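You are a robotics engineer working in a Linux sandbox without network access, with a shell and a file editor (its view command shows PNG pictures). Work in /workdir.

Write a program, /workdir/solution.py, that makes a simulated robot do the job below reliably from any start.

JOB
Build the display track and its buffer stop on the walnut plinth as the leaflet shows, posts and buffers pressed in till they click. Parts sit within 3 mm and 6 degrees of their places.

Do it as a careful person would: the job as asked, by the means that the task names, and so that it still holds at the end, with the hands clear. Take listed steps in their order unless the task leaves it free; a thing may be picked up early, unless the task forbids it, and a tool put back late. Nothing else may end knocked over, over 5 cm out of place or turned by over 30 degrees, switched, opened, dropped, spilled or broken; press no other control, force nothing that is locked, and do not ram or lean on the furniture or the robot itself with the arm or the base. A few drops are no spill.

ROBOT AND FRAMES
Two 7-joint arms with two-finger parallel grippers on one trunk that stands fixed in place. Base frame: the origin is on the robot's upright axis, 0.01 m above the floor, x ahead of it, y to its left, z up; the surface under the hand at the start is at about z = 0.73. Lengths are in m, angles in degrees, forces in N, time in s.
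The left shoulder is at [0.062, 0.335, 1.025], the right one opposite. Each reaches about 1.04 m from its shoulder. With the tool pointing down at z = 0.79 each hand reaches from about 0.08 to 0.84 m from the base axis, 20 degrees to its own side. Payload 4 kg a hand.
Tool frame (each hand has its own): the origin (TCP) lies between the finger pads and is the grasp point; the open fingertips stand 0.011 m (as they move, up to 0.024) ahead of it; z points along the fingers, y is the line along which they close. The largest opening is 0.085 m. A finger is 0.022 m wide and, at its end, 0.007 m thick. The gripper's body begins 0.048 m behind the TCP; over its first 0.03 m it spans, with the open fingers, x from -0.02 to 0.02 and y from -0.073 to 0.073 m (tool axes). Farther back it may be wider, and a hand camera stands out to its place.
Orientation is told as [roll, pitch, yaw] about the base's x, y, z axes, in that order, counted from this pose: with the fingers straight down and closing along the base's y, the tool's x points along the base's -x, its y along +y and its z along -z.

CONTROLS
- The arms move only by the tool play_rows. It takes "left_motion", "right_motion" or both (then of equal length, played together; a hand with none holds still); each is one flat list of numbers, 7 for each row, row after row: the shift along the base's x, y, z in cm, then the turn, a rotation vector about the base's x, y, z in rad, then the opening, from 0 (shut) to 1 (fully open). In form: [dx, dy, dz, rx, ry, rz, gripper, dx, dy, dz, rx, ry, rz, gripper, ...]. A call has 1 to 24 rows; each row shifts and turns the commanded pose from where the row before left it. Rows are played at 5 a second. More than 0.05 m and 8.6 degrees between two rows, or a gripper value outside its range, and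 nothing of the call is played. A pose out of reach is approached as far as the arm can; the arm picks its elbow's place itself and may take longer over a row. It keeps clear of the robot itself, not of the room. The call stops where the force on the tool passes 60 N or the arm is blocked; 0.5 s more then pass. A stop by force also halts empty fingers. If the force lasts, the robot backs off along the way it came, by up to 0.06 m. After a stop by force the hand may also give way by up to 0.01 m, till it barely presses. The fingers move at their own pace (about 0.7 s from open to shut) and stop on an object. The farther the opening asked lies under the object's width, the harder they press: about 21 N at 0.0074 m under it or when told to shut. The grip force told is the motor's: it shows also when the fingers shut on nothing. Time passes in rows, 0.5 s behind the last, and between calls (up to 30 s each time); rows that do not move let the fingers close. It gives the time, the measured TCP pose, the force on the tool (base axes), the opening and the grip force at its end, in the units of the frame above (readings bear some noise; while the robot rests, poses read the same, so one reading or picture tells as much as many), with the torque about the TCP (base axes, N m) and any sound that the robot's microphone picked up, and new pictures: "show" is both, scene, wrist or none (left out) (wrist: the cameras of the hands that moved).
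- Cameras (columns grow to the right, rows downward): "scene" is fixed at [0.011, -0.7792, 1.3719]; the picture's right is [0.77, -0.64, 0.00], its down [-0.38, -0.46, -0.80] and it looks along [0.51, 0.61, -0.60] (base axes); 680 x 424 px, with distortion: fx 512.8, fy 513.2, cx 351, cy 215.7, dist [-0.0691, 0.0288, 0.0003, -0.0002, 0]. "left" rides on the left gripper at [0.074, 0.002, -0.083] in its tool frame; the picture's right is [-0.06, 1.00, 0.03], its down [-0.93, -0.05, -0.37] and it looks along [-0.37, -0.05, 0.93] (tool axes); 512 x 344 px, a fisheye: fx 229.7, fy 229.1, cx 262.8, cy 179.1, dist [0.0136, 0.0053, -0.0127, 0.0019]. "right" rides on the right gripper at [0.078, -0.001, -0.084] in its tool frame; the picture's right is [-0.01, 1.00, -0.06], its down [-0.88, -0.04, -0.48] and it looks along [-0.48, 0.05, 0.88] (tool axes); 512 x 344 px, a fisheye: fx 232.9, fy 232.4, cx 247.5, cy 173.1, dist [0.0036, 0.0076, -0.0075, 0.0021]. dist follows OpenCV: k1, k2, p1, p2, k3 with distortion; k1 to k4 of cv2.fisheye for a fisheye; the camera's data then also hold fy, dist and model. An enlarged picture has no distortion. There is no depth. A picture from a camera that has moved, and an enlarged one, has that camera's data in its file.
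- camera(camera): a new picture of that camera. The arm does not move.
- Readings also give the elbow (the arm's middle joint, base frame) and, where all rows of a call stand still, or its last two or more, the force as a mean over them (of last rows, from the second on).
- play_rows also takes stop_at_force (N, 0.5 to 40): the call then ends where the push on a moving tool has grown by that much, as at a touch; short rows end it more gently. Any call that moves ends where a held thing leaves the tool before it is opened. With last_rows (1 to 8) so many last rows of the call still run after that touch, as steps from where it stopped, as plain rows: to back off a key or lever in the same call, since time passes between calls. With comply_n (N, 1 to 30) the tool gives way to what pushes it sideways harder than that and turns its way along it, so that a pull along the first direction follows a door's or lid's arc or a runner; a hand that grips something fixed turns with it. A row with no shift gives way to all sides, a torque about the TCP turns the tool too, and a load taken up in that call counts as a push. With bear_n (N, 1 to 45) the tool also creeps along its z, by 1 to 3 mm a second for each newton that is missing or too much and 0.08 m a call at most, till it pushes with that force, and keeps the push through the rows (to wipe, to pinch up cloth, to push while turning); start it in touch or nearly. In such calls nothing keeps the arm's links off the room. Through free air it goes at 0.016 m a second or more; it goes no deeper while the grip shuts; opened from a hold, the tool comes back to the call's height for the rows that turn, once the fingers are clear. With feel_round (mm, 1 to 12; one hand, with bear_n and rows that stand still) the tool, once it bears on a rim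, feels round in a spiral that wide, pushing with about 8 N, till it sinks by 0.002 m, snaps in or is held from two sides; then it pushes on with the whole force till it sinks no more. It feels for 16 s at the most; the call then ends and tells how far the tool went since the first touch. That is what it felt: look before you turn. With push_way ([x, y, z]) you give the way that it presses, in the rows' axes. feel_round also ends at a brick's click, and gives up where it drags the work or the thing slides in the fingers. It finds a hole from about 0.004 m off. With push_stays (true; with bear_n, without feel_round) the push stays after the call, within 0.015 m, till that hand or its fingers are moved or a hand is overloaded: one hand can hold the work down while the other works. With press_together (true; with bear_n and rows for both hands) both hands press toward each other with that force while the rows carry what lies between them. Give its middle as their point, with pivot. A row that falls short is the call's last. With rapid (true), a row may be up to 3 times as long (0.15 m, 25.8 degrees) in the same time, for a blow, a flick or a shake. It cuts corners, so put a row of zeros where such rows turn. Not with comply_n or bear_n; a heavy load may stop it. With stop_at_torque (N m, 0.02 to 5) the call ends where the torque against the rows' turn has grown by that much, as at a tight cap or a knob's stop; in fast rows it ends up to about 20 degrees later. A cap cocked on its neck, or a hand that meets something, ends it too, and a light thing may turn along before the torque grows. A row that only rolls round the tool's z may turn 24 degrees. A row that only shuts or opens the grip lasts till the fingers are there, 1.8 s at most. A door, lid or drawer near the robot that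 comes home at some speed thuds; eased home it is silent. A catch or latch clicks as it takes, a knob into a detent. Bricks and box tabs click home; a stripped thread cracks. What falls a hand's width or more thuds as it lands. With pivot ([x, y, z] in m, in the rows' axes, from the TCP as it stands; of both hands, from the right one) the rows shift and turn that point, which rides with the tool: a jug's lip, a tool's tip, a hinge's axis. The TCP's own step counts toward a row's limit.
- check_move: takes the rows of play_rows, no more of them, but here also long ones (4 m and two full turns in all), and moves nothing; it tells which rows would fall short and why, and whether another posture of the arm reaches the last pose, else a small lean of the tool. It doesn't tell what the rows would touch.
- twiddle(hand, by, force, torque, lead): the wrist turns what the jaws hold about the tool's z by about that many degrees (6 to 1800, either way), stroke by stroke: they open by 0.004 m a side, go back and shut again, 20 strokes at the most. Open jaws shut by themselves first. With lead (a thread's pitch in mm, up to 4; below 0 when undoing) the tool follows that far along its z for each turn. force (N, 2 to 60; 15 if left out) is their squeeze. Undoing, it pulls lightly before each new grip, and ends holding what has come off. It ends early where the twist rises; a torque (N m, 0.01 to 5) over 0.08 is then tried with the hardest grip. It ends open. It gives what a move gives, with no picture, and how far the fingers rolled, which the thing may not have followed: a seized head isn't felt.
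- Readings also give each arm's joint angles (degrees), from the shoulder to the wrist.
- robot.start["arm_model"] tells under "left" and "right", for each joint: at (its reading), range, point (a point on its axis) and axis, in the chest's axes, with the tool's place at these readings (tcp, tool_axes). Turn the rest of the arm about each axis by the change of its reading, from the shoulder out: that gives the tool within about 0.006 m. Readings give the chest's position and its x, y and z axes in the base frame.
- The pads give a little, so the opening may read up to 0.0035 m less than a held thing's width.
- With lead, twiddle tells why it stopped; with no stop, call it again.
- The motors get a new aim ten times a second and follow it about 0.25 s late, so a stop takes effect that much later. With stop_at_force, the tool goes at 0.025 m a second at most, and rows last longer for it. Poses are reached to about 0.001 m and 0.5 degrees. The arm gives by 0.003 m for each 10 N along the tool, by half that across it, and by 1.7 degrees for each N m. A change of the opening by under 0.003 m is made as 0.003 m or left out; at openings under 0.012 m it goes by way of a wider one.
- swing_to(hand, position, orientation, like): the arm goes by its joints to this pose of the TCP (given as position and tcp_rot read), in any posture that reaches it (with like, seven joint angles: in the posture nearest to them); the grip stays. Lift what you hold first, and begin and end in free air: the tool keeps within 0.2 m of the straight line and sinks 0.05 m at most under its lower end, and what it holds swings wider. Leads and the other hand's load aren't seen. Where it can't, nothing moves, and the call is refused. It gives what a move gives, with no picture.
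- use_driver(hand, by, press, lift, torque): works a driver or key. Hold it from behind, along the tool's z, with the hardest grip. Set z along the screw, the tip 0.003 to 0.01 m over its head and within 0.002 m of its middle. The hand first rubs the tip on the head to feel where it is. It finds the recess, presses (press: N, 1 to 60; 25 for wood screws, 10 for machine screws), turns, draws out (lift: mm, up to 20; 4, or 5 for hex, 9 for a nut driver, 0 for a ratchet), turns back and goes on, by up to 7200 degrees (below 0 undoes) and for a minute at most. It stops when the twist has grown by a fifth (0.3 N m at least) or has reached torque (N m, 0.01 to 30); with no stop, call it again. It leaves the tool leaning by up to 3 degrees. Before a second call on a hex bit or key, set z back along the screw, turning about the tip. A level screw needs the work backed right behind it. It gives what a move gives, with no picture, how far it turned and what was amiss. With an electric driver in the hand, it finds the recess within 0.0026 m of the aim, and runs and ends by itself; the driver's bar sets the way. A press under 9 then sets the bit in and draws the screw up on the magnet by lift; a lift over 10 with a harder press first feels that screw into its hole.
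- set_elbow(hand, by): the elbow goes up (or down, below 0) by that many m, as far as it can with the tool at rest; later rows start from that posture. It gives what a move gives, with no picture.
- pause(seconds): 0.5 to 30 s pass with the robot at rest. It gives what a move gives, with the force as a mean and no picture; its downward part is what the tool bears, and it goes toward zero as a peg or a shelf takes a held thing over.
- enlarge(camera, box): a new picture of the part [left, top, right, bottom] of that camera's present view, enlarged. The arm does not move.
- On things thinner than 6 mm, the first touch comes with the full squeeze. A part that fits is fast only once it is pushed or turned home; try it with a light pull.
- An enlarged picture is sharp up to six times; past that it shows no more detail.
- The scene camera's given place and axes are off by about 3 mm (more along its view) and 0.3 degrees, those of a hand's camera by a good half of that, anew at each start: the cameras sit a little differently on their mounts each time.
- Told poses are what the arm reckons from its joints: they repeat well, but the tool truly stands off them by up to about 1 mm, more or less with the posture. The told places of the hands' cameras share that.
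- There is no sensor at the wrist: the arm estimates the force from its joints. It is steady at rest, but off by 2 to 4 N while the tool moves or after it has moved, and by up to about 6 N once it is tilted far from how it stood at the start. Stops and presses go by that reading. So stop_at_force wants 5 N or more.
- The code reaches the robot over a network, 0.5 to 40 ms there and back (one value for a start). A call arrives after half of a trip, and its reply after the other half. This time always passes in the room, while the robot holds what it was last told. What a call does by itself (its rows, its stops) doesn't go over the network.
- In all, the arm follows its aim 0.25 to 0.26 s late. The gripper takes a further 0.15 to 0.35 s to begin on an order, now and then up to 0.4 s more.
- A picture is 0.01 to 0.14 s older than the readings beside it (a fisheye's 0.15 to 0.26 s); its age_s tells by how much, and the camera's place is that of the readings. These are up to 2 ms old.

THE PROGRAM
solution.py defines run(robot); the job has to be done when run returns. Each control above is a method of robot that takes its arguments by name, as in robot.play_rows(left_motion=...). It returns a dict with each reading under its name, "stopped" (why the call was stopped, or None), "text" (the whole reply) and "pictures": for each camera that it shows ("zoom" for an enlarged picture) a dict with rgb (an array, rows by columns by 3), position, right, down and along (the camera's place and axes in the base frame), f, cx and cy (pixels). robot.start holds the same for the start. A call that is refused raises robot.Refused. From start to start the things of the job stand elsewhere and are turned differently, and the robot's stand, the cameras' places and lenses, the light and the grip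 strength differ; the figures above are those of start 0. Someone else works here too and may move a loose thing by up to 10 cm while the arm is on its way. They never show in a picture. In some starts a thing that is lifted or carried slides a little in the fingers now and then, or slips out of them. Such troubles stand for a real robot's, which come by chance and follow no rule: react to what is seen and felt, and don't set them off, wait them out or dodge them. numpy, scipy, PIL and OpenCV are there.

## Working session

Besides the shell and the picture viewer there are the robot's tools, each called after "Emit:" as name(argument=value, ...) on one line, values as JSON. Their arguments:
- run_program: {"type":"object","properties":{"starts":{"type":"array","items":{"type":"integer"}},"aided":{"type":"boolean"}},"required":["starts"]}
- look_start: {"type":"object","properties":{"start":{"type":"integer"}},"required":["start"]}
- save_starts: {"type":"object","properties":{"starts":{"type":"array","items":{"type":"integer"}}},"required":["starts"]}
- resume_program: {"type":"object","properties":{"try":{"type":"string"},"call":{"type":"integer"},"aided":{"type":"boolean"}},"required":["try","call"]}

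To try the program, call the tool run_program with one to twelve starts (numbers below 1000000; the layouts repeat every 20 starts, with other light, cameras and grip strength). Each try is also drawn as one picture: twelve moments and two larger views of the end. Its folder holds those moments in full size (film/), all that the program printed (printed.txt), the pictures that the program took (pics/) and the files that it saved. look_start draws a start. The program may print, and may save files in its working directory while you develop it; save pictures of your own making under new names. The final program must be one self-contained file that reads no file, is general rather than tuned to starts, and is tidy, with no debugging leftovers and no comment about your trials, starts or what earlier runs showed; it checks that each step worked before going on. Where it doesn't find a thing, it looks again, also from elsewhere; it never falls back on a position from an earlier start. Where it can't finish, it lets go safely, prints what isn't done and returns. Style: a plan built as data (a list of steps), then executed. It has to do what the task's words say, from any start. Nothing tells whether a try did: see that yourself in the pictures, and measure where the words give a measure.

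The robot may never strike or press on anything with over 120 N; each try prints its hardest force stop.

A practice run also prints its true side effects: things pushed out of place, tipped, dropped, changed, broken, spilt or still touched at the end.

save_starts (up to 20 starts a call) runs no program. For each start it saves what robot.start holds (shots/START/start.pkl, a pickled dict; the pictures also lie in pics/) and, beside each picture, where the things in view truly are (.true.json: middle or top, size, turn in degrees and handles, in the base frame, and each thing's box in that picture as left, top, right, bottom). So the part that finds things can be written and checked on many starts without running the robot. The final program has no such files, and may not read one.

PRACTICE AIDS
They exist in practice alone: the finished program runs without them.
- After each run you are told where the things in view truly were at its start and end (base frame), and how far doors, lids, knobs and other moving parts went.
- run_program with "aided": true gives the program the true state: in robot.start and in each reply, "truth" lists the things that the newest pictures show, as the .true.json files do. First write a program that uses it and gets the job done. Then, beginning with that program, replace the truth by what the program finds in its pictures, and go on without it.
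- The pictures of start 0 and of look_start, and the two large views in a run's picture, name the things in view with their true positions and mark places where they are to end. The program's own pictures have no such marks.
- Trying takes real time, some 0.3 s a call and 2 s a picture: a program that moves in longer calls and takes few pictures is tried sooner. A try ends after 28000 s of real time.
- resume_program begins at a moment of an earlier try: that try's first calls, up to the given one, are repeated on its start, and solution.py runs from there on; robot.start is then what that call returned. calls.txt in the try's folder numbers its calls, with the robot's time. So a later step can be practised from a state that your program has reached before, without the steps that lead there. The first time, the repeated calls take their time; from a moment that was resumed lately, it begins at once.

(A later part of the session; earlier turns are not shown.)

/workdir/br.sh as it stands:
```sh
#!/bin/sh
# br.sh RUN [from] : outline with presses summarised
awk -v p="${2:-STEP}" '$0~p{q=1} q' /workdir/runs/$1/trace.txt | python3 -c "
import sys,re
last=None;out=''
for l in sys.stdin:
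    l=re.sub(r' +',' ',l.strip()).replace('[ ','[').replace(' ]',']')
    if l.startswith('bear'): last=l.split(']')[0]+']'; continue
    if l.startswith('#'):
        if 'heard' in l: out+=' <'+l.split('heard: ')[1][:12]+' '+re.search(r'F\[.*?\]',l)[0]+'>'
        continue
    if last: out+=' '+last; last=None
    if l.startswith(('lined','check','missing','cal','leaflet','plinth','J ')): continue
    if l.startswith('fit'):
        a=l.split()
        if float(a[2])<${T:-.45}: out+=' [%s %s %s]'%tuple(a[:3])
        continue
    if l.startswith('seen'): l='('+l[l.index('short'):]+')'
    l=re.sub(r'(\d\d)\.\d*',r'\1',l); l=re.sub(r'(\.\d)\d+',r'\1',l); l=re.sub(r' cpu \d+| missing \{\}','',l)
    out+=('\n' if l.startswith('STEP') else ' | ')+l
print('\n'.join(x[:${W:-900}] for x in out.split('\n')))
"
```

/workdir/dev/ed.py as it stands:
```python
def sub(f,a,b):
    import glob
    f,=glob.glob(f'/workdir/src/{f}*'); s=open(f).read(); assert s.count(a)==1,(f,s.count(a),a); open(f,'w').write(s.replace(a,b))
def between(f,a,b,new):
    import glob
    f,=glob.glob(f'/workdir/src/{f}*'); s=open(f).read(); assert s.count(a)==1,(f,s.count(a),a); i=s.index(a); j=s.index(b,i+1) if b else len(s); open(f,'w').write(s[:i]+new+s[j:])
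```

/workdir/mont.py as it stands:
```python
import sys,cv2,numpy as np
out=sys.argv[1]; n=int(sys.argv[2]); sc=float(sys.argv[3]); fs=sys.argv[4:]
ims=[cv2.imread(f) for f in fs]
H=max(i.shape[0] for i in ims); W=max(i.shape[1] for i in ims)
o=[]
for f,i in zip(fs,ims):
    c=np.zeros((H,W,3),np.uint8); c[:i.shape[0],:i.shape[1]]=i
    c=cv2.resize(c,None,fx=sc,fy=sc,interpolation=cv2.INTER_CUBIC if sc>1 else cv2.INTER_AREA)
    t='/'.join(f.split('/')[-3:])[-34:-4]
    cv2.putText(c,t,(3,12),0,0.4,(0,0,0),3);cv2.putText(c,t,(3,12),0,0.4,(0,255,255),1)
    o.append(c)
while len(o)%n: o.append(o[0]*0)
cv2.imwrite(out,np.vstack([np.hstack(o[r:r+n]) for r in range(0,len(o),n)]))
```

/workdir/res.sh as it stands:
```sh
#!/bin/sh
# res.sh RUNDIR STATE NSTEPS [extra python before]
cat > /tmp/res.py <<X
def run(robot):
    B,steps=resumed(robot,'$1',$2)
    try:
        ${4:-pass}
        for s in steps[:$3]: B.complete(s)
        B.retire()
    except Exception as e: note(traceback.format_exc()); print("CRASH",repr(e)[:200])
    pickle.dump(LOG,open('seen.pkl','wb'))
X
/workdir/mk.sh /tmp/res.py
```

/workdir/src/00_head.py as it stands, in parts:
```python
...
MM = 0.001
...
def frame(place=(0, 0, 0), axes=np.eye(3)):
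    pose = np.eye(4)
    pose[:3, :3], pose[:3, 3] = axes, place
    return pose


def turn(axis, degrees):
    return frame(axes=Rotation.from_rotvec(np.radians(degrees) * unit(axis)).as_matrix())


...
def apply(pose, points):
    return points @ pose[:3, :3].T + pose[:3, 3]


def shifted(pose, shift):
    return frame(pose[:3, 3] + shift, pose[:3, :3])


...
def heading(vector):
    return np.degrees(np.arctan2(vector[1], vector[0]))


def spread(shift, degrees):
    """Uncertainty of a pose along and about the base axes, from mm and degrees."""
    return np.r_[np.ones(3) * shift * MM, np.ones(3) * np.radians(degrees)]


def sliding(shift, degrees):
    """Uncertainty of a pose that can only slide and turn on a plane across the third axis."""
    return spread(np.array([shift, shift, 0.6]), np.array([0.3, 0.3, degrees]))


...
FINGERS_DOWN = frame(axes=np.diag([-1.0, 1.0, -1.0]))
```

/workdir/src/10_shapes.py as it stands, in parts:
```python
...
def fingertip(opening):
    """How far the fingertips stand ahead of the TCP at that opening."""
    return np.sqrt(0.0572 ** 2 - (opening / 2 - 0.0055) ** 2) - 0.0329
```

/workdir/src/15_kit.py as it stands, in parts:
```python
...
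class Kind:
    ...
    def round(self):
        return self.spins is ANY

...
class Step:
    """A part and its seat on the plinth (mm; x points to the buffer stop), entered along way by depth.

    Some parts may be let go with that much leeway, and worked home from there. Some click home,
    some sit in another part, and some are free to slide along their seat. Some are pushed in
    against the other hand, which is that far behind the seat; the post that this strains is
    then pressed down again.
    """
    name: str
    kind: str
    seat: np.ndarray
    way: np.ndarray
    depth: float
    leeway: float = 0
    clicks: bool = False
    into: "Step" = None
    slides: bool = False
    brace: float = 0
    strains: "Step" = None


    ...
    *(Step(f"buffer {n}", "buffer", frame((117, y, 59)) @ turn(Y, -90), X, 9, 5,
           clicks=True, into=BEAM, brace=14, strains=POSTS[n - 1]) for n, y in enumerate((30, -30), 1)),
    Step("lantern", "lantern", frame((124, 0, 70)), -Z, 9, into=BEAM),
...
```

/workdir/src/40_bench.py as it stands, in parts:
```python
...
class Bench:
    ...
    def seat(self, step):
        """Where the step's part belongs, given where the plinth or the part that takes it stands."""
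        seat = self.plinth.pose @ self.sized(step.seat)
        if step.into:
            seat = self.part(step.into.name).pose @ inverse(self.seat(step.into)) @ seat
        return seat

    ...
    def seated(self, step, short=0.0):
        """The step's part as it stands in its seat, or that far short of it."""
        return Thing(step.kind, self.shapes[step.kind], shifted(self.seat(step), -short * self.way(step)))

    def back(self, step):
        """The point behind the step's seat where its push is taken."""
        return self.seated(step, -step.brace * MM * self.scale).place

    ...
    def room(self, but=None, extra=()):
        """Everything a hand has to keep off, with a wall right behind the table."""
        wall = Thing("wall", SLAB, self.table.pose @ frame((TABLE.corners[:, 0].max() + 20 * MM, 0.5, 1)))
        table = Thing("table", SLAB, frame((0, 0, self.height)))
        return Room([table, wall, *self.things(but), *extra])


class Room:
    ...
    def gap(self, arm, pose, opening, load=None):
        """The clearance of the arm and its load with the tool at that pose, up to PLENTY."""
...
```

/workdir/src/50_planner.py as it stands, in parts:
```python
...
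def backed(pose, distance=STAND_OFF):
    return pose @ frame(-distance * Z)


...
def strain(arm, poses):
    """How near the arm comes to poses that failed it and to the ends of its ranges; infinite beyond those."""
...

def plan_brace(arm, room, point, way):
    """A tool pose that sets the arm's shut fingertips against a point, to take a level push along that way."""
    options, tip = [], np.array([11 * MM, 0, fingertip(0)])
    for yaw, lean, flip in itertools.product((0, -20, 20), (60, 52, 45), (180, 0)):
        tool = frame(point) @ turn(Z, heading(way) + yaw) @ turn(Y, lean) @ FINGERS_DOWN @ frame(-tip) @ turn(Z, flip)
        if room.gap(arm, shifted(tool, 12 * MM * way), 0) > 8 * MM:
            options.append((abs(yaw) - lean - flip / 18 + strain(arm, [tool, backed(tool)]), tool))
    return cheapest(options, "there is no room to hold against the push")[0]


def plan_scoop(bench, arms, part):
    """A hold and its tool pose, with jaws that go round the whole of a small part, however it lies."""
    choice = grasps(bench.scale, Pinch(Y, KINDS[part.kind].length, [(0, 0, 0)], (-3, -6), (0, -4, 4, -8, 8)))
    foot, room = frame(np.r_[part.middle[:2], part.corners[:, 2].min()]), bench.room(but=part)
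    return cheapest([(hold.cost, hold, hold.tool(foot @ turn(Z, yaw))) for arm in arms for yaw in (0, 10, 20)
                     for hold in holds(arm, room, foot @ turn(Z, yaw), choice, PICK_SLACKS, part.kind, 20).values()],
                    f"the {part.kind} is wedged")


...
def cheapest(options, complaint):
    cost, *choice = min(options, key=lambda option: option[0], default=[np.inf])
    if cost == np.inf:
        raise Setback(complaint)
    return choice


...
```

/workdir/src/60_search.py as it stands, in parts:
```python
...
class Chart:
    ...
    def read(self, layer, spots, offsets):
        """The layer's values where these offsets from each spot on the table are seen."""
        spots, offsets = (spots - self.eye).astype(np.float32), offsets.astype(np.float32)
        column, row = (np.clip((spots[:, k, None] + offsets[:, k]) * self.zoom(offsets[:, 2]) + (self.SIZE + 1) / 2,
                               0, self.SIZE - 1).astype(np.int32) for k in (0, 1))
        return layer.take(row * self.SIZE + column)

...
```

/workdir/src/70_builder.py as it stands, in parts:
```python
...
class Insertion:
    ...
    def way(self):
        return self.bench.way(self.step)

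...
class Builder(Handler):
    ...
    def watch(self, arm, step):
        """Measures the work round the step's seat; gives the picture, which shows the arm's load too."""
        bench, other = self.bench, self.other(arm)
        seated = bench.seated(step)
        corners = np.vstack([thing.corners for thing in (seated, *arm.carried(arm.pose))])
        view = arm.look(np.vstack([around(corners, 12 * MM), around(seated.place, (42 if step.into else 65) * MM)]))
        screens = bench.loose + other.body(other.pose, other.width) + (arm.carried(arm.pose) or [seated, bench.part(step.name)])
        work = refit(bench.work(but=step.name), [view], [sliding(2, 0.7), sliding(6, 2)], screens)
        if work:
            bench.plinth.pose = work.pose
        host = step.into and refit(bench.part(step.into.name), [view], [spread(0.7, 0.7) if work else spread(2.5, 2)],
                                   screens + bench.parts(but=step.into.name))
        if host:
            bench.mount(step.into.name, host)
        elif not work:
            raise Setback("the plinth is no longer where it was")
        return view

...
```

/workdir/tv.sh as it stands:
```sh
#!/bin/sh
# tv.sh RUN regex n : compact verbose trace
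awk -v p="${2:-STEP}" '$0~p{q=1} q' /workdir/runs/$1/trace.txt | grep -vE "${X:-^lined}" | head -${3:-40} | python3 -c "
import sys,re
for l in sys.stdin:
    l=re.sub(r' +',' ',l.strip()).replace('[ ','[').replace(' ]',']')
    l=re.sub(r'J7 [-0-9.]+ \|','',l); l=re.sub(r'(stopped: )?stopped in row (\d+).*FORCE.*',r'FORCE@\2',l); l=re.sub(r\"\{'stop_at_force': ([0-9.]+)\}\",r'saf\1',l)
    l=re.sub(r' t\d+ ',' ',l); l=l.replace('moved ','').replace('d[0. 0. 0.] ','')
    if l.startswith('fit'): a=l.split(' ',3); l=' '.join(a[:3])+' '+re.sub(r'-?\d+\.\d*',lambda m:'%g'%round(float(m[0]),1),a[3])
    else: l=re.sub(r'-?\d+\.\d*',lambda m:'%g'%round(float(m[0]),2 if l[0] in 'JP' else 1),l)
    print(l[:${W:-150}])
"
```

```bash
cd /workdir && export OMP_NUM_THREADS=1 && ./br.sh 047_start115 && cat src/10_shapes.py | sed -n 150,255p
```

```text
STEP buffer 1 call 383 state 0 | PLAN buffer at [755 -430 738] up [0.9 -0. 0.1] right lean 4 c2 -> right lean 4 c7 STOP [515 187 743] [0. -78 0.] | FOUND state 1 | PLAN buffer at [510 186 737] up [0.9 0. 0.1] left lean 4 c5 -> left lean 15 c14 | peg in 0.6 bear [0.66 0.37 0.09] | peg in 1.3 slid 0.5 bear [-0.58 3.48 -0.07] [fit20 buffer 0.33] [fit21 buffer 0.44] [fit22 buffer 0.41] | peg in 13 slid 4.5 [fit23 work 0.39] [fit24 work 0.39] [fit25 beam 0.43] [fit26 buffer 0.13] [fit28 buffer 0.31] [fit34 buffer 0.22] | (short 5.1 off 3.3) | PRINT buffer 1: there is no room to hold against the push [fit37 work 0.41] [fit39 work 0.17] [fit40 work 0.14] [fit41 work 0.12] [fit42 work 0.14]
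STEP buffer 1 call 505 state 2 [fit45 beam 0.38] [fit46 buffer 0.22] [fit47 buffer 0.31] [fit48 buffer 0.29] [fit54 buffer 0.27] | (short 5.8 off 2.9) | PRINT buffer 1: there is no room to hold against the push [fit58 work 0.41] [fit59 work 0.18] [fit60 work 0.16] [fit61 work 0.20] [fit62 work 0.21]
STEP buffer 1 call 520 state 3 [fit66 buffer 0.25] [fit68 buffer 0.32] [fit74 buffer 0.29] | (short 5.1 off 2.5) | PRINT buffer 1: there is no room to hold against the push [fit78 work 0.41] [fit79 work 0.17] [fit80 work 0.16] [fit81 work 0.19] [fit82 work 0.19]
STEP buffer 1 call 532 state 4 [fit85 beam 0.44] [fit86 buffer 0.27] [fit87 buffer 0.34] [fit88 buffer 0.34] [fit94 buffer 0.29] | (short 5.8 off 2.6) | PRINT buffer 1: there is no room to hold against the push
STEP buffer 1 call 540 state 5 [fit100 buffer 0.25] [fit101 buffer 0.40] [fit102 buffer 0.31] [fit108 buffer 0.31] | (short 5.8 off 2.5) | PRINT buffer 1: there is no room to hold against the push
STEP buffer 1 call 548 state 6 [fit114 buffer 0.25] [fit115 buffer 0.41] [fit116 buffer 0.33] [fit122 buffer 0.27] | (short 5.8 off 2.8) | PRINT buffer 1: there is no room to hold against the push | Traceback (most recent call last): | File "solution.py", line 2550, in run | for s in steps[:2]: B.complete(s) | ~~~~~~~~~~^^^ | File "solution.py", line 2420, in complete | raise Setback(f"{step.name} failed {TRIES} times") | <run_path>.Setback: buffer 1 failed 6 times |  | PRINT CRASH Setback('buffer 1 failed 6 times')
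def sleeper_shape(scale):
    shape = Shape(scale).block((-56, 56), (-8, 8), (-8, 2))
    for xs in ((-56, -40.2), (-31.8, 31.8), (40.2, 56)):
        shape.block(xs, (-8, 8), (-8, 8))
    half = [(56, -8), (56, 8), (40.2, 8), (39.3, 2), (32.7, 2), (31.8, 8)]
    shape.cut(half + [(-x, z) for x, z in half[::-1]], 16)
    for x in (-43, -29, 29, 43):
        shape.ring((x, 0, 8.1), 1.2, count=10)
    return shape


def rail_shape(scale):
    """The lower edge of the head does not show from above, so it is drawn a little under it."""
    shape = Shape(scale, 1.5).board(264, 6, (-9, 4)).block((-132, 132), (-4, 4), (4, 9))
    top, under = ([(132 * a, y * b, z) for a, b in CORNERS] for y, z in ((4, 9), (3.6, 4)))
    for corner in top:
        shape.line(corner, corner - 5 * Z)
    return shape.loop(top).loop(under)


def post_shape(scale):
    shape = Shape(scale)
    for outline in ([(-24, 0), (24, 0), (24, 11), (9.8, 52), (-24, 52)],
                    [(-24, 0), (-17.3, 0), (-17.3, 66), (-24, 66)],
                    [(-2.7, 11), (24, 11), (5, 66), (-2.7, 66)]):
        shape.solid([(x, y, z) for x, z in outline for y in (-6, 6)])
    shape.cut([(-24, 0), (24, 0), (24, 11), (5, 66), (-2.7, 66), (-2.7, 52),
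               (-17.3, 52), (-17.3, 66), (-24, 66)], 12)
    return shape.lathe(PEG, -14).lathe(PEG, 14)


def beam_shape(scale):
    shape = Shape(scale).block((-66, 66), (-7, 7), (-7, 11))
    for xs in ((-66, -58.3), (-45.7, 45.7), (58.3, 66)):
        shape.block(xs, (-7, 7), (-11, 11))
    half = [(66, 11), (66, -11), (58.3, -11), (58.3, -7), (45.7, -7), (45.7, -11)]
    shape.cut(half + [(-x, z) for x, z in half[::-1]], 14)
    for x in (-30, 30):
        shape.ring((x, 7, 0), 3.2, (X, Z), 16)
    return shape.ring((0, 0, 11), 3.2, count=16)


def buffer_shape(scale):
    return Shape(scale).lathe(PEG + [(7.5, 0), (7.5, 2), (6, 3), (6, 12), (10, 13), (10, 16), (7, 17.5)])


def lantern_shape(scale):
    shape = Shape(scale).lathe(PEG + [(7, 0), (7, 19), (2.5, 24), (2.5, 28)])
    return shape.ring((0, 0, 6), 7, count=22).ring((0, 0, 15), 7, count=22)


def holder_shape(scale):
    shape = Shape(scale, 5).board(130, 130, (-16, 0))
    for y in (-50, 0, 50):
        shape.ring((42, y, 0), 3.4)
    return shape


def rest_shape(scale):
    shape = Shape(scale).block((-60, 60), (-29, 29), (-12, -6))
    for near, far in ((-29, -22.5), (-15.5, 15.5), (22.5, 29)):
        shape.block((-60, 60), (near, far), (-12, 0))
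        for x in (-60, 60):
            shape.line((x, near, 0), (x, far, 0))
    for y in (-29, 29):
        shape.line((-60, y, 0), (60, y, 0))
    return shape.loop([(-60, -29, -12), (60, -29, -12), (60, 29, -12), (-60, 29, -12)])


def leaflet_shape(scale):
    """The leaning board and its stand; the origin is the middle of its foot, x points behind it."""
    shape = Shape(scale, 4).line((0, -200, 3), (0, 200, 3))
    for y in (-200, 200):
        shape.line((0, y, 3), (134, y, 253))
    return shape.solid([(x, y, z) for x, z in ((0, 0), (0, 3), (142, 268), (184, 0)) for y in (-200, 200)])


def wrist_shape(camera):
    """The gripper's body, the wrist and both cameras on it, with room to spare."""
    shape = Shape().lathe([(50, -365), (50, -190), (43, -150), (43, -95)])
    shape.block((-60, -28), (-23, 23), (-126, -77)).block((30, 85), (-50, 50), (-175, -128))
    x, y, z = camera / MM
    return shape.block((35, x + 28), (y - 21, y + 21), (z - 45, z + 9))


@lru_cache(maxsize=None)
def finger_shape(opening):
    """The palm, the fingers and their links in the tool frame, at an opening in whole mm."""
    shape, gap, tip = Shape(), opening / 2, fingertip(opening * MM) / MM
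    knuckle = 64 + min(10, 0.17 * opening)
    shape.solid([(x, y * side, z) for x in (-23, 23) for y, z in ((25, -46), (46, -80), (46, -96)) for side in (-1, 1)])
    for side in (-1, 1):
        shape.block((-11, 11), (side * gap, side * (gap + 7)), (tip - 38, tip))
        shape.block((-8, 8), (side * (gap + 6), side * (gap + 13.5)), (tip - 42, tip - 6))
        shape.solid([(x, side * y, z) for x in (-18, 18) for y, z in
                     ((gap + 1, tip - 38), (gap + 13, tip - 38), (7, -84), (19, -84))])
        shape.solid([(x, side * y, z) for x in (-15, 15) for y, z in
                     ((gap + 10, tip - 39), (gap + 30, tip - 45), (knuckle, tip - 89), (knuckle, tip - 97), (30, -84))])
    return shape


def fingertip(opening):
    """How far the fingertips stand ahead of the TCP at that opening."""
    return np.sqrt(0.0572 ** 2 - (opening / 2 - 0.0055) ** 2) - 0.0329
```

```bash
cd /workdir && cat dev/e6.py && cat dev/ed.py
```

```text
LOG=[]
def pack(v): return (v.picture,v.mount.offset,v.riders[0].pose)
def judge(B,guess,slotted,view,close,thing,score):
    thing=thing or guess
    if score>.3: note(f'J {guess.kind} slot{int(slotted)} score {score:.2f} at {thing.middle*1000} up {thing.pose[2,:3]} n{len(LOG)}')
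    if len(LOG)<130 and (B.bench.built or B.bench.last_seen or score>.33): LOG.append(dict(kind=guess.kind,pose=guess.pose,slotted=slotted,view=pack(view),close=pack(close),known=[(x.kind,x.pose,x.shape.size*1000) for x in B.bench.things()],table=B.bench.table.pose))
def plan_note(t,parts,seat):
    if t is None: return note('PLAN none',[ps(p.pose) for p in parts])
    lean=lambda T:round(angle(T[:3,2],-Z))
    note(f'PLAN {t.part.kind} at {t.part.middle*1000} up {t.part.pose[2,:3]} {t.pick.arm.hand} lean {lean(t.pick.tool(t.part.pose))} c{t.pick.cost:.0f} -> {t.put.arm.hand} lean {lean(t.put.tool(seat if t.stopover is None else t.stopover))} c{t.put.cost:.0f}','' if t.meeting is None else f'MEET {t.meeting[:3,3]*1000}','' if t.stopover is None else f'STOP {ps(t.stopover)}')
class suppress:
    def __init__(s,*a): pass
    def __enter__(s): pass
    def __exit__(s,t,e,tb):
        if t is Setback: note('suppressed',e); return True
import builtins
def print(*a): note('PRINT',*a); builtins.print(*a)
def quietly(f):
    def g(*a,**k):
        old=QUIET[0]; QUIET[0]=True
        try: return f(*a,**k)
        finally: QUIET[0]=old
    return g
Scout.scan=quietly(Scout.scan); Scout.survey=quietly(Scout.survey)
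STATES=[]
def state(B,tag):
    b=B.bench; P=lambda t:(t.kind,t.pose.copy(),t.shape.size*1000)
    STATES.append(dict(tag=tag,call=_N[0],plinth=P(b.plinth),height=b.height,upright=b.upright,table=b.table.pose,fixtures=[P(t) for t in b.fixtures.values()],loose=[P(t) for t in b.loose],built={n:P(t) for n,t in b.built.items()},last=dict(b.last_seen),
        arms=[dict(offset=a.mount.offset,aim=a.aim,jaws=a.jaws,snags=list(a.snags),reading={k:v for k,v in a.reading.items() if k!='pictures'}) for a in B.arms]))
    pickle.dump((START[0],STATES),open('states.pkl','wb'))
_attempt=Builder.attempt
def attempt(B,step):
    note(f'STEP {step.name} call {_N[0]} state {len(STATES)} cpu {time.process_time():.0f} missing {dict(B.bench.missing())}'); state(B,step.name); CUR[0]=step
    return _attempt(B,step)
Builder.attempt=attempt
_find=Scout.find_parts
def find_parts(B,kind):
    n=_N[0]; r=_find(B,kind)
    if _N[0]!=n: note('FOUND state',len(STATES)); state(B,CUR[0].name)
    return r
Scout.find_parts=find_parts
START=[None]; CUR=[None]
_run=run
def run(robot):
    START[0]=robot.start
    try: _run(Spy(robot))
    except Exception as e: note(traceback.format_exc()); print("CRASH",repr(e)[:200])
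    pickle.dump(LOG,open('seen.pkl','wb'))
def restore(B,S):
    SH=lambda k,s:(leaflet_shape(s) if k=='leaflet' else b.shapes[k])
    k,P,s=S['plinth']; b=B.bench=Bench(Thing(k,plinth_shape(s),P),s); T=lambda e:Thing(e[0],SH(e[0],e[2]),e[1])
    b.height,b.upright,b.table=S['height'],S['upright'],Thing('table',TABLE,S['table'])
    b.fixtures={e[0]:T(e) for e in S['fixtures']}; b.loose=[T(e) for e in S['loose']]; b.built={n:T(e) for n,e in S['built'].items()}; b.last_seen=S['last']
    for a,e in zip(B.arms,S['arms']):
        a.mount.offset,a.mount.doubt,a.aim,a.jaws,a.snags,a.reading=e['offset'],.7*MM,e['aim'],e['jaws'],e['snags'],e['reading']
    return b
def resumed(robot,d,n):
    start,states=pickle.load(open(f'/workdir/runs/{d}/states.pkl','rb')); S=states[n]
    r=Spy(robot); r.start=START[0]=start; B=Builder(r); restore(B,S); _N[0]=S['call']
    CUR[0]=PLAN[[s.name for s in PLAN].index(S['tag'])]
    return B,PLAN[[s.name for s in PLAN].index(S['tag']):]
def sub(f,a,b):
    import glob
    f,=glob.glob(f'/workdir/src/{f}*'); s=open(f).read(); assert s.count(a)==1,(f,s.count(a),a); open(f,'w').write(s.replace(a,b))
def between(f,a,b,new):
    import glob
    f,=glob.glob(f'/workdir/src/{f}*'); s=open(f).read(); assert s.count(a)==1,(f,s.count(a),a); i=s.index(a); j=s.index(b,i+1) if b else len(s); open(f,'w').write(s[:i]+new+s[j:])
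```

```bash
cd /workdir && ls runs/047_start115 | head -60 | tr '\n' ' '; ./tv.sh 047_start115 "fit17" 45
```

```text
calls.txt f001.jpg f002.jpg f003.jpg f004.jpg f005.jpg f006.jpg f007.jpg f008.jpg f009.jpg f010.jpg f011.jpg f012.jpg f013.jpg f014.jpg f015.jpg f016.jpg f017.jpg f018.jpg f019.jpg f020.jpg f021.jpg f022.jpg f023.jpg f024.jpg f025.jpg f026.jpg f027.jpg f028.jpg f029.jpg f030.jpg f031.jpg f032.jpg f033.jpg f034.jpg f035.jpg f036.jpg f037.jpg f038.jpg f039.jpg f040.jpg f041.jpg f042.jpg f043.jpg f044.jpg f045.jpg f046.jpg f047.jpg f048.jpg f049.jpg f050.jpg f051.jpg f052.jpg f053.jpg f054.jpg f055.jpg f056.jpg f057.jpg f058.jpg f059.jpg fit17 work 0.52 [-0.2 2.1 -0.8] [-0.5 0.3 0.2]
fit18 work 0.53 [-0.2 2.1 -0.8] [-0.5 0.3 0.2]
fit19 beam 0.89 [0 0.2 -0.1] [0.8 0.2 0]
fit20 buffer 0.33 [-0.5 -1 -0.3] [0.3 0.1 0.5]
fit21 buffer 0.44 [2.4 -1.4 -3.9] [0.3 0.1 0.8]
fit22 buffer 0.41 [-0.2 -2.4 -3.8] [-0.1 0.4 6.5]
peg in 13.2 slid 4.5
#489 r n8 d[-5.1 -49.6 28] -> [659.3 -204 839.5] F[2.5 -0.3 -3.2] w0 g18.8 
#490 l n4 -> [664.7 -98.7 819.6] F[-2.7 -0.7 1.1] w25.6 g0.1 
#491 l n6 d[-1.4 12.2 43.3] -> [663.8 -86.5 862.7] F[-0.9 0.6 0.2] w26 g0.1 
fit23 work 0.39 [1.1 -0.4 -0.5] [-0.1 0.1 0.1]
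fit24 work 0.39 [1.1 -0.4 -0.5] [-0.1 0.1 0.1]
fit25 beam 0.43 [0.1 -0.1 -0] [-0.7 -0.1 0.5]
fit26 buffer 0.13 [0.8 0.5 0] [-0.1 -0 -0]
fit27 buffer 0.78 [1.4 5.4 -1] [-5.8 -0.8 2.4]
fit28 buffer 0.31 [1.9 0.8 0] [-0.1 -0 0.1]
fit29 buffer 0.78 [1.7 3.4 -1] [-5.8 -0.8 2.4]
fit30 buffer 0.47 [1.9 1.2 0.1] [-0.6 -0.1 1]
fit31 buffer 0.79 [2 1.4 -1.1] [-5.8 -0.8 2.4]
fit32 buffer 0.47 [2.2 -0.5 -0.3] [-0.5 -0.1 1.2]
fit33 buffer 0.79 [2.3 -0.5 -1.1] [-5.7 -0.8 2.4]
fit34 buffer 0.22 [1.9 0.5 -0.2] [0.3 0.1 0.8]
fit35 buffer 0.78 [2.6 -2.5 -1.2] [-5.7 -0.8 2.4]
seen buffer 1 [-1.1 2.2 5.1] [2.3 -5.8 -0.1] short 5.1 off 3.3
PRINT buffer 1: there is no room to hold against the push
#493 l n1 -> [663.8 -86.6 862.7] F[-1 0.7 0.1] w26 g0.1 
#494 r n1 -> [659.2 -203.7 839.1] F[2.4 -0.3 -3.3] w0 g19.2 
#496 r n24 d[-301.5 -263.4 117.1] -> [356.1 -468.2 957.3] F[1 0.4 -0.8] w0 g19.5 
#497 r n5 d[-37.7 -32.9 14.6] -> [318.7 -500.6 971.9] F[1.1 -1.2 -0.3] w0 g18.9 
#499 l n8 d[-50.1 129.9 121.5] -> [613.5 43.4 984.6] F[-0.1 0.2 1] w26 g0.1 
#500 l n6 -> [613.4 43.3 984.5] F[-0.1 0.2 1.1] w85.1 g0 
fit36 work 0.53 [1.1 0.2 -0.4] [0.1 0.3 0.1]
fit37 work 0.41 [0.6 0.7 -0.8] [0.2 -0.1 0]
fit38 work 0.51 [2.9 -14 -0.5] [0 -0.1 0.1]
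fit39 work 0.17 [2.4 7.2 -0.1] [-0 -0.1 -3.2]
fit40 work 0.14 [-10.9 7 -0.4] [-0 0 2.6]
fit41 work 0.12 [-1 -4.5 0.3] [0 -0.2 -4.2]
fit42 work 0.14 [-0.9 -11.6 -0.1] [-0 -0.1 3.1]
STEP buffer 1 call 505 state 2 cpu 8 missing {}
#507 l n18 d[-293.4 456.7 -13.7] -> [320.4 499.7 970.1] F[0.1 -1 0.1] w85.1 g0 
#509 r n16 d[335.7 326.5 20.4] -> [655 -174 992.6] F[0.2 -0.3 -0.8] w0 g18.9 
#510 r n7 -> [654.7 -174.2 992.7] F[1.3 -1.5 -1] w85.1 g0 
fit43 work 0.46 [-0.1 0.2 0.2] [0.1 0 -0.2]
fit44 work 0.49 [2 0.4 0.3] [0.1 0.2 -0.1]
fit45 beam 0.38 [0 -0 0.1] [0.1 -0 0.1]
```

```bash
cd /workdir && python3 mont.py /tmp/m.png 3 0.9 runs/047_start115/f0{17,21,23,25,33,36}.jpg && cat src/65_scout.py | sed -n 1,130p
```

```text
# --------------------------------------------------------------------------
# Moving about and finding things
# --------------------------------------------------------------------------

ROUGH_TABLE = Thing("table", Shape().block((300, 760), (-400, 400), (-200, 0)), frame((0, 0, 0.735)))
OVERVIEWS = [(0.38, 0.22, 15), (0.42, 0.16, 25), (0.34, 0.3, 5)]
CALIBRATION_POSES = [(0, 0.09, 0.08, 0, -20, 20), (-0.02, 0.07, 0.09, -25, 0, 100),
                     (-0.02, 0.09, 0.09, 15, 0, 100), (-0.04, 0.07, 0.11, 0, -10, 170)]
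SEARCH_SPOTS = [(0.12, 0), (0.14, -0.31), (0.36, -0.31), (0.14, 0.33), (0.36, 0.33), (0.28, 0), (0.25, 0.55)]
POOR_FIT, FAIR_FIT, GOOD_FIT, SURE_FIT, CLEAR_FIT = 0.33, 0.37, 0.45, 0.54, 0.62
SIGHT_LINES = np.array([(0.03, 0, 0.33), (-0.1, 0.1, 0.27), (-0.1, -0.1, 0.27), (0.1, 0.05, 0.25), (-0.16, 0, 0.22)])


class Scout:
    """Moves both arms through free air, and keeps the bench up to date with what their cameras find."""

    def __init__(self, robot):
        self.arms = [Arm(robot, hand) for hand in HANDS]
        self.bench = None

    def other(self, arm):
        return self.arms[arm is self.arms[0]]

    def room_for(self, arm):
        other = self.other(arm)
        return self.bench.room(extra=other.body(other.pose, other.width) + other.carried(other.pose))

    def follow_route(self, arm, goal):
        arm.aim = shifted(arm.aim, arm.pose[:3, 3] - arm.aim[:3, 3])
        poses = next(filter(arm.can_follow, itertools.islice(routes(arm, self.room_for(arm), goal), 12)), None)
        return poses is not None and arm.move(*poses) and np.all(np.less(apart(arm.pose, goal), (5 * MM, 2.5)))

    def travel(self, arm, goal):
        """Brings the tool to the goal; where no route does, the arm takes a new posture high up first."""
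        if self.follow_route(arm, goal):
            return
        note("NO ROUTE", arm.hand, ps(arm.pose), ps(goal))
        high = frame((0.4, 0.3 * arm.side, self.bench.height + 0.26))
        waits = [frame(high[:3, 3], arm.aim[:3, :3]), *(high @ turn(Z, yaw * arm.side) @ FINGERS_DOWN for yaw in (0, 150))]
        if any(self.follow_route(arm, wait) for wait in waits):
            arm.swing(waits[-1])
            if self.follow_route(arm, goal):
                return
        arm.snags.append(goal)
        raise Setback(f"the {arm.hand} hand has no free way")

    def park(self, arm):
        goal = frame((0.32, 0.5 * arm.side, self.bench.height + 0.24)) @ turn(Z, 90 * arm.side) @ FINGERS_DOWN
        if apart(arm.pose, goal)[0] > 20 * MM:
            self.travel(arm, goal)

    def go_look(self, target, offset):
        arm, tool = plan_vantage(self.arms, self.bench.room(), target, offset)
        self.park(self.other(arm))
        self.travel(arm, tool)
        arm.set_jaws(FULL_OPENING)
        return arm

    def look_from_aside(self, holder):
        """A picture of what one hand holds, taken by the other from across the pads."""
        arm, part = self.other(holder), holder.carried(holder.pose)[0]
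        across = holder.pose[:3, 1] * np.sign(holder.pose[:3, 1] @ (-1, arm.side, 0))
        _, tool = plan_vantage([arm], self.room_for(arm), part.middle, 0.23 * across + (0, 0.08 * arm.side, 0.15))
        if apart(arm.pose, tool)[0] > 40 * MM:
            self.travel(arm, tool)
            arm.set_jaws(FULL_OPENING)
        view = arm.look(around(part.corners, 45 * MM))
        view.riders += holder.body(holder.pose, holder.width)
        work = self.bench.work()
        seen, score = fit(work, [view], spread(1.5, 0.3), [part])
        if score > FAIR_FIT:
            view.told = work.pose @ inverse(seen.pose) @ view.told
        return view

    def lay_out(self, plinth, scale, views):
        bench = Bench(plinth, scale)
        rough = ROUGH_TABLE.at(frame(bench.height * Z))
        bench.table = find_table([Chart(view, rough, [plinth]) for view in views], plinth)
        bench.fixtures["leaflet"] = find_leaflet(views, bench.table, [plinth])
        self.bench = bench

    def get_bearings(self, x, y, lean):
        """Finds the plinth, the table and the leaflet, and sets both cameras true on the plinth."""
        for arm in self.arms:
            arm.swing(frame((x, y * arm.side, 1.06)) @ turn(Y, -lean) @ FINGERS_DOWN)
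        views, close_ups = [arm.look() for arm in self.arms], []
        self.lay_out(*find_plinth(views, ROUGH_TABLE), views)
        centre = facing(self.bench.plinth)
        for arm in self.arms:
            self.park(self.other(arm))
            half = apply(centre, np.array([(x, y * arm.side, 0) for x in (-0.08, 0.08) for y in (-0.05, 0.18)]))
            for x, y, z, roll, pitch, yaw in CALIBRATION_POSES:
                wish = (centre @ frame((x, y * arm.side, z)) @ turn(X, roll * arm.side) @ turn(Y, pitch)
                        @ turn(Z, yaw * arm.side) @ FINGERS_DOWN)
                with suppress(Setback):
                    self.travel(arm, within_reach(arm, self.bench.room(), wish, half.mean(axis=0)))
                    close_ups.append(arm.look(half))
        self.lay_out(*calibrate(self.bench.plinth, self.bench.scale, close_ups), views)
        return views

    def scan(self, target, offset, thorough):
        """Looks at a place and notes the missing things that are there.

        A thorough scan also tries things lying on top of others, and takes a second look at doubtful ones.
        """
        bench = self.bench
        arm = self.go_look(target, offset)
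        view = arm.look()
        chart, doubtful = Chart(view, bench.table, bench.things()), []
        for kind in KINDS:
            likely = []
            for guess, slotted in self.guesses(kind, chart):
                if bench.missing()[kind] and self.in_sight(guess, view):
                    close_up = arm.look(around(guess.corners, 15 * MM))
                    thing, score = (in_slot(guess, close_up, bench) if slotted
                                    else identify(guess, [close_up], bench, thorough))
                    judge(self, guess, slotted, view, close_up, thing, score)
                    on_table = thing.corners[:, 2].min() < bench.height + 2 * MM
                    if score > GOOD_FIT and slotted or score > CLEAR_FIT and on_table:
                        bench.add(thing)
                    elif score > SURE_FIT and on_table:
                        likely.append((thing, score))
                    elif score > POOR_FIT and thorough:
                        doubtful.append((thing, score, close_up))
            for thing, _ in best_few(likely):
                if bench.missing()[kind]:
                    bench.add(thing)
        for guess, _, close_up in best_few(doubtful):
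            if bench.missing()[guess.kind]:
                self.confirm(guess, close_up)
```

View /tmp/m.png

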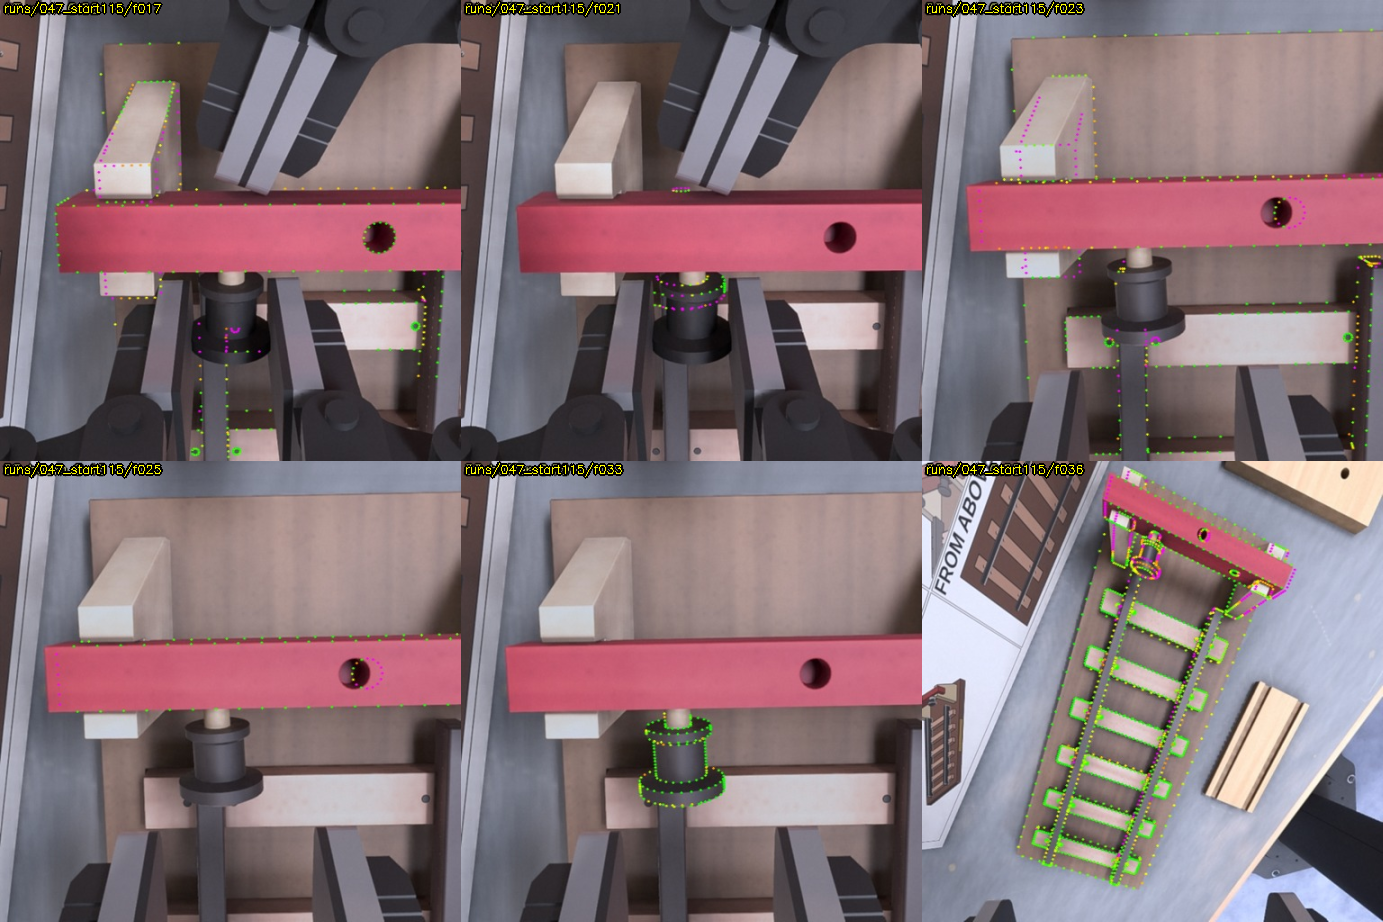

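```bash
cd /workdir && export OMP_NUM_THREADS=1 && python3 - <<'E'
exec(open('dev/ed.py').read())
between('50','def plan_brace','def plan_scoop','''def plan_brace(arm, room, point, way):
    """A tool pose that sets the arm's shut fingertips against a point, to take a level push along that way."""
    options = []
    for yaw, lean, flip in itertools.product((0, -20, 20), (60, 52, 45), (180, 0)):
        tool = frame(point) @ turn(Z, heading(way) + yaw) @ turn(Y, lean) @ FINGERS_DOWN @ turn(Z, flip)
        corner = np.sign(np.round(-way @ tool[:3, :3], 1)) * (11 * MM, 7 * MM, fingertip(0))
        tool = tool @ frame(-corner)
        if room.gap(arm, shifted(tool, 8 * MM * way), 0) > 3 * MM:
            options.append((2 * abs(yaw) - lean - flip / 18 + strain(arm, [tool, backed(tool)]), tool))
    return cheapest(options, "there is no room to hold against the push")[0]


''')
sub('15','    brace: float = 0\n','    brace: tuple = ()\n')
sub('15','brace=14,','brace=(0, -y / 10, -14),')
sub('15','''against the other hand, which is that far behind the seat; the post that this strains is
    then pressed down again.''','''against the other hand, which braces at that point of the seat's frame; the post that this
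    strains is then pressed down again.''')
sub('40','return self.seated(step, -step.brace * MM * self.scale).place','return apply(self.seat(step), np.array(step.brace) * MM * self.scale)')
sub('70','''[spread(0.7, 0.7) if work else spread(2.5, 2)],
                                   screens''','''[spread(0.7, 0.7), sliding(3, 2)],
                                   screens''')
E
grep -n "def spread" -A14 src/20_vision.py; grep -n "^def fit" -A45 src/20_vision.py
./res.sh 047_start115 2 1 "globals().update(TRIES=2)"
```

```text
214:def fit(thing, views, doubt, others=(), axes=np.eye(3)):
215-    """The thing moved onto its edges in the views, and a score from 0 to 1.
216-
217-    doubt is the uncertainty of its pose, along and about the given axes. The score is made of the
218-    share of all edges found, and the share found of those that pin down its loosest motion.
219-    """
220-    radius = np.linalg.norm(thing.corners - thing.middle, axis=1).max()
221-    reach = 2 * np.hypot(doubt[:3].max(), radius * doubt[3:].max())
222-    basis = np.kron(np.eye(2), axes)
223-
224-    def refine(thing, moved, spans):
225-        centre = thing.middle
226-        probes = Probes.joined([probe(thing, view, spans[0], others) for view in views])
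227-        if len(probes.points) < 20:
228-            return thing, 0.0
229-        rates = motion_rates(probes, centre) @ basis
230-        steps = settle(probes, rates, doubt, spans[0] / 4, 60 if spans[0] == reach else 1, -moved)
231-        things = [thing.at(stepped(frame(centre), basis @ step) @ frame(-centre) @ thing.pose) for step in steps]
232-        if spans[1:]:
233-            return best_fit(refine(thing, moved + step, spans[1:]) for thing, step in zip(things, steps))
234-        met = probes.match(rates @ steps[0], 0.3 * MM)[1] * probes.shares
235-        share = met.sum() / probes.shares.sum()
236-        rates = rates / np.repeat((1, radius), 3)
237-        weakest = eigvalsh(rates.T * met @ rates + 0.5 * share * np.eye(6), rates.T * probes.shares @ rates + 0.5 * np.eye(6))[0]
238-        things[0].dbg = share, weakest
239-        return things[0], (share + weakest) / 2 - 0.004 * np.sum(((moved + steps[0]) / doubt) ** 2)
240-
241-    return refine(thing, np.zeros(6), (reach, reach / 3, min(reach / 4, 1.2 * MM)))
242-
243-
244-def calibrate(plinth, scale, views):
245-    """Corrects the cameras' mounts from views of the plinth; gives the plinth and the kit's scale."""
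246-    mounts = list(dict.fromkeys(view.mount for view in views))
247-    doubt = np.r_[spread(20, 5), 0.05, np.tile(spread(4, 0.3), len(mounts))]
248-    for slack in (spread(5, 1), spread(2.5, 0.5), spread(1, 0.3)):
249-        normal, right, used = np.diag(doubt ** -2), np.zeros(len(doubt)), []
250-        for view in views:
251-            seen, score = fit(plinth, [view], slack)
252-            note("cal", round(score, 2))
253-            if score < 0.5:
254-                continue
255-            probes = probe(seen, view, 1.2 * MM)
256-            offsets, weights = probes.match(np.zeros(len(probes.points)), 0.3 * MM)
257-            expected = apply(plinth.pose @ inverse(seen.pose), probes.points)
258-            camera = -motion_rates(probes, view.eye) @ np.kron(np.eye(2), view.pose[:3, :3])
259-            rates = np.column_stack([motion_rates(probes, plinth.place),
```

Emit:
resume_program(try="047_start115", call=505)

```text
start 115: the program ran to its end; ended at 822 s after 135 calls; force stops 0; side effects: none; picture: runs/048_start115/film.png
truly, at the start (base frame, m): walnut track plinth middle [0.624, -0.014, 0.74], turned -82.0 degrees; oak sleeper middle [0.512, 0.261, 0.738], turned -107.0 degrees; oak sleeper middle [0.541, 0.314, 0.738], turned -74.0 degrees; oak sleeper middle [0.752, 0.383, 0.738], turned -177.0 degrees; oak sleeper middle [0.794, 0.214, 0.738], turned -101.0 degrees; oak sleeper middle [0.51, 0.382, 0.738], turned 144.0 degrees; oak sleeper middle [0.544, -0.4, 0.738], turned -88.0 degrees; black rail middle [0.49, -0.052, 0.745], turned -85.0 degrees; black rail middle [0.524, -0.042, 0.745], turned -85.0 degrees; red stop beam middle [0.662, 0.368, 0.737], turned 98.0 degrees; brass stop lantern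 middle [0.468, -0.239, 0.748], turned -154.0 degrees; buffer stop post middle [0.57, -0.256, 0.772], turned 100.0 degrees; buffer stop post middle [0.621, -0.247, 0.772], turned 100.0 degrees; black buffer middle [0.754, -0.432, 0.738], turned -34.0 degrees; black buffer middle [0.781, -0.258, 0.738], turned -47.0 degrees; grooved rail holder middle [0.507, -0.044, 0.736], turned -85.0 degrees
truly, at the end (base frame, m): walnut track plinth middle [0.627, -0.012, 0.74], turned -82.0 degrees; oak sleeper middle [0.607, 0.118, 0.752], turned -82.0 degrees; oak sleeper middle [0.619, 0.036, 0.752], turned 98.0 degrees; oak sleeper middle [0.613, 0.077, 0.752], turned 99.0 degrees; oak sleeper middle [0.638, -0.085, 0.752], turned -82.0 degrees; oak sleeper middle [0.631, -0.045, 0.752], turned -81.0 degrees; oak sleeper middle [0.625, -0.004, 0.752], turned -81.0 degrees; black rail middle [0.589, 0.01, 0.762], turned 99.0 degrees; black rail middle [0.656, 0.019, 0.762], turned 99.0 degrees; red stop beam middle [0.644, -0.125, 0.805], turned -172.0 degrees; brass stop lantern middle [0.468, -0.239, 0.748], turned -154.0 degrees; buffer stop post middle [0.597, -0.142, 0.776], turned -82.0 degrees; buffer stop post middle [0.693, -0.128, 0.776], turned -82.0 degrees; black buffer middle [0.67, -0.111, 0.804], turned -173.0 degrees; black buffer middle [0.781, -0.258, 0.738], turned -47.0 degrees; black pin cap middle [0.493, 0.519, 0.738], turned -124.0 degrees
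```

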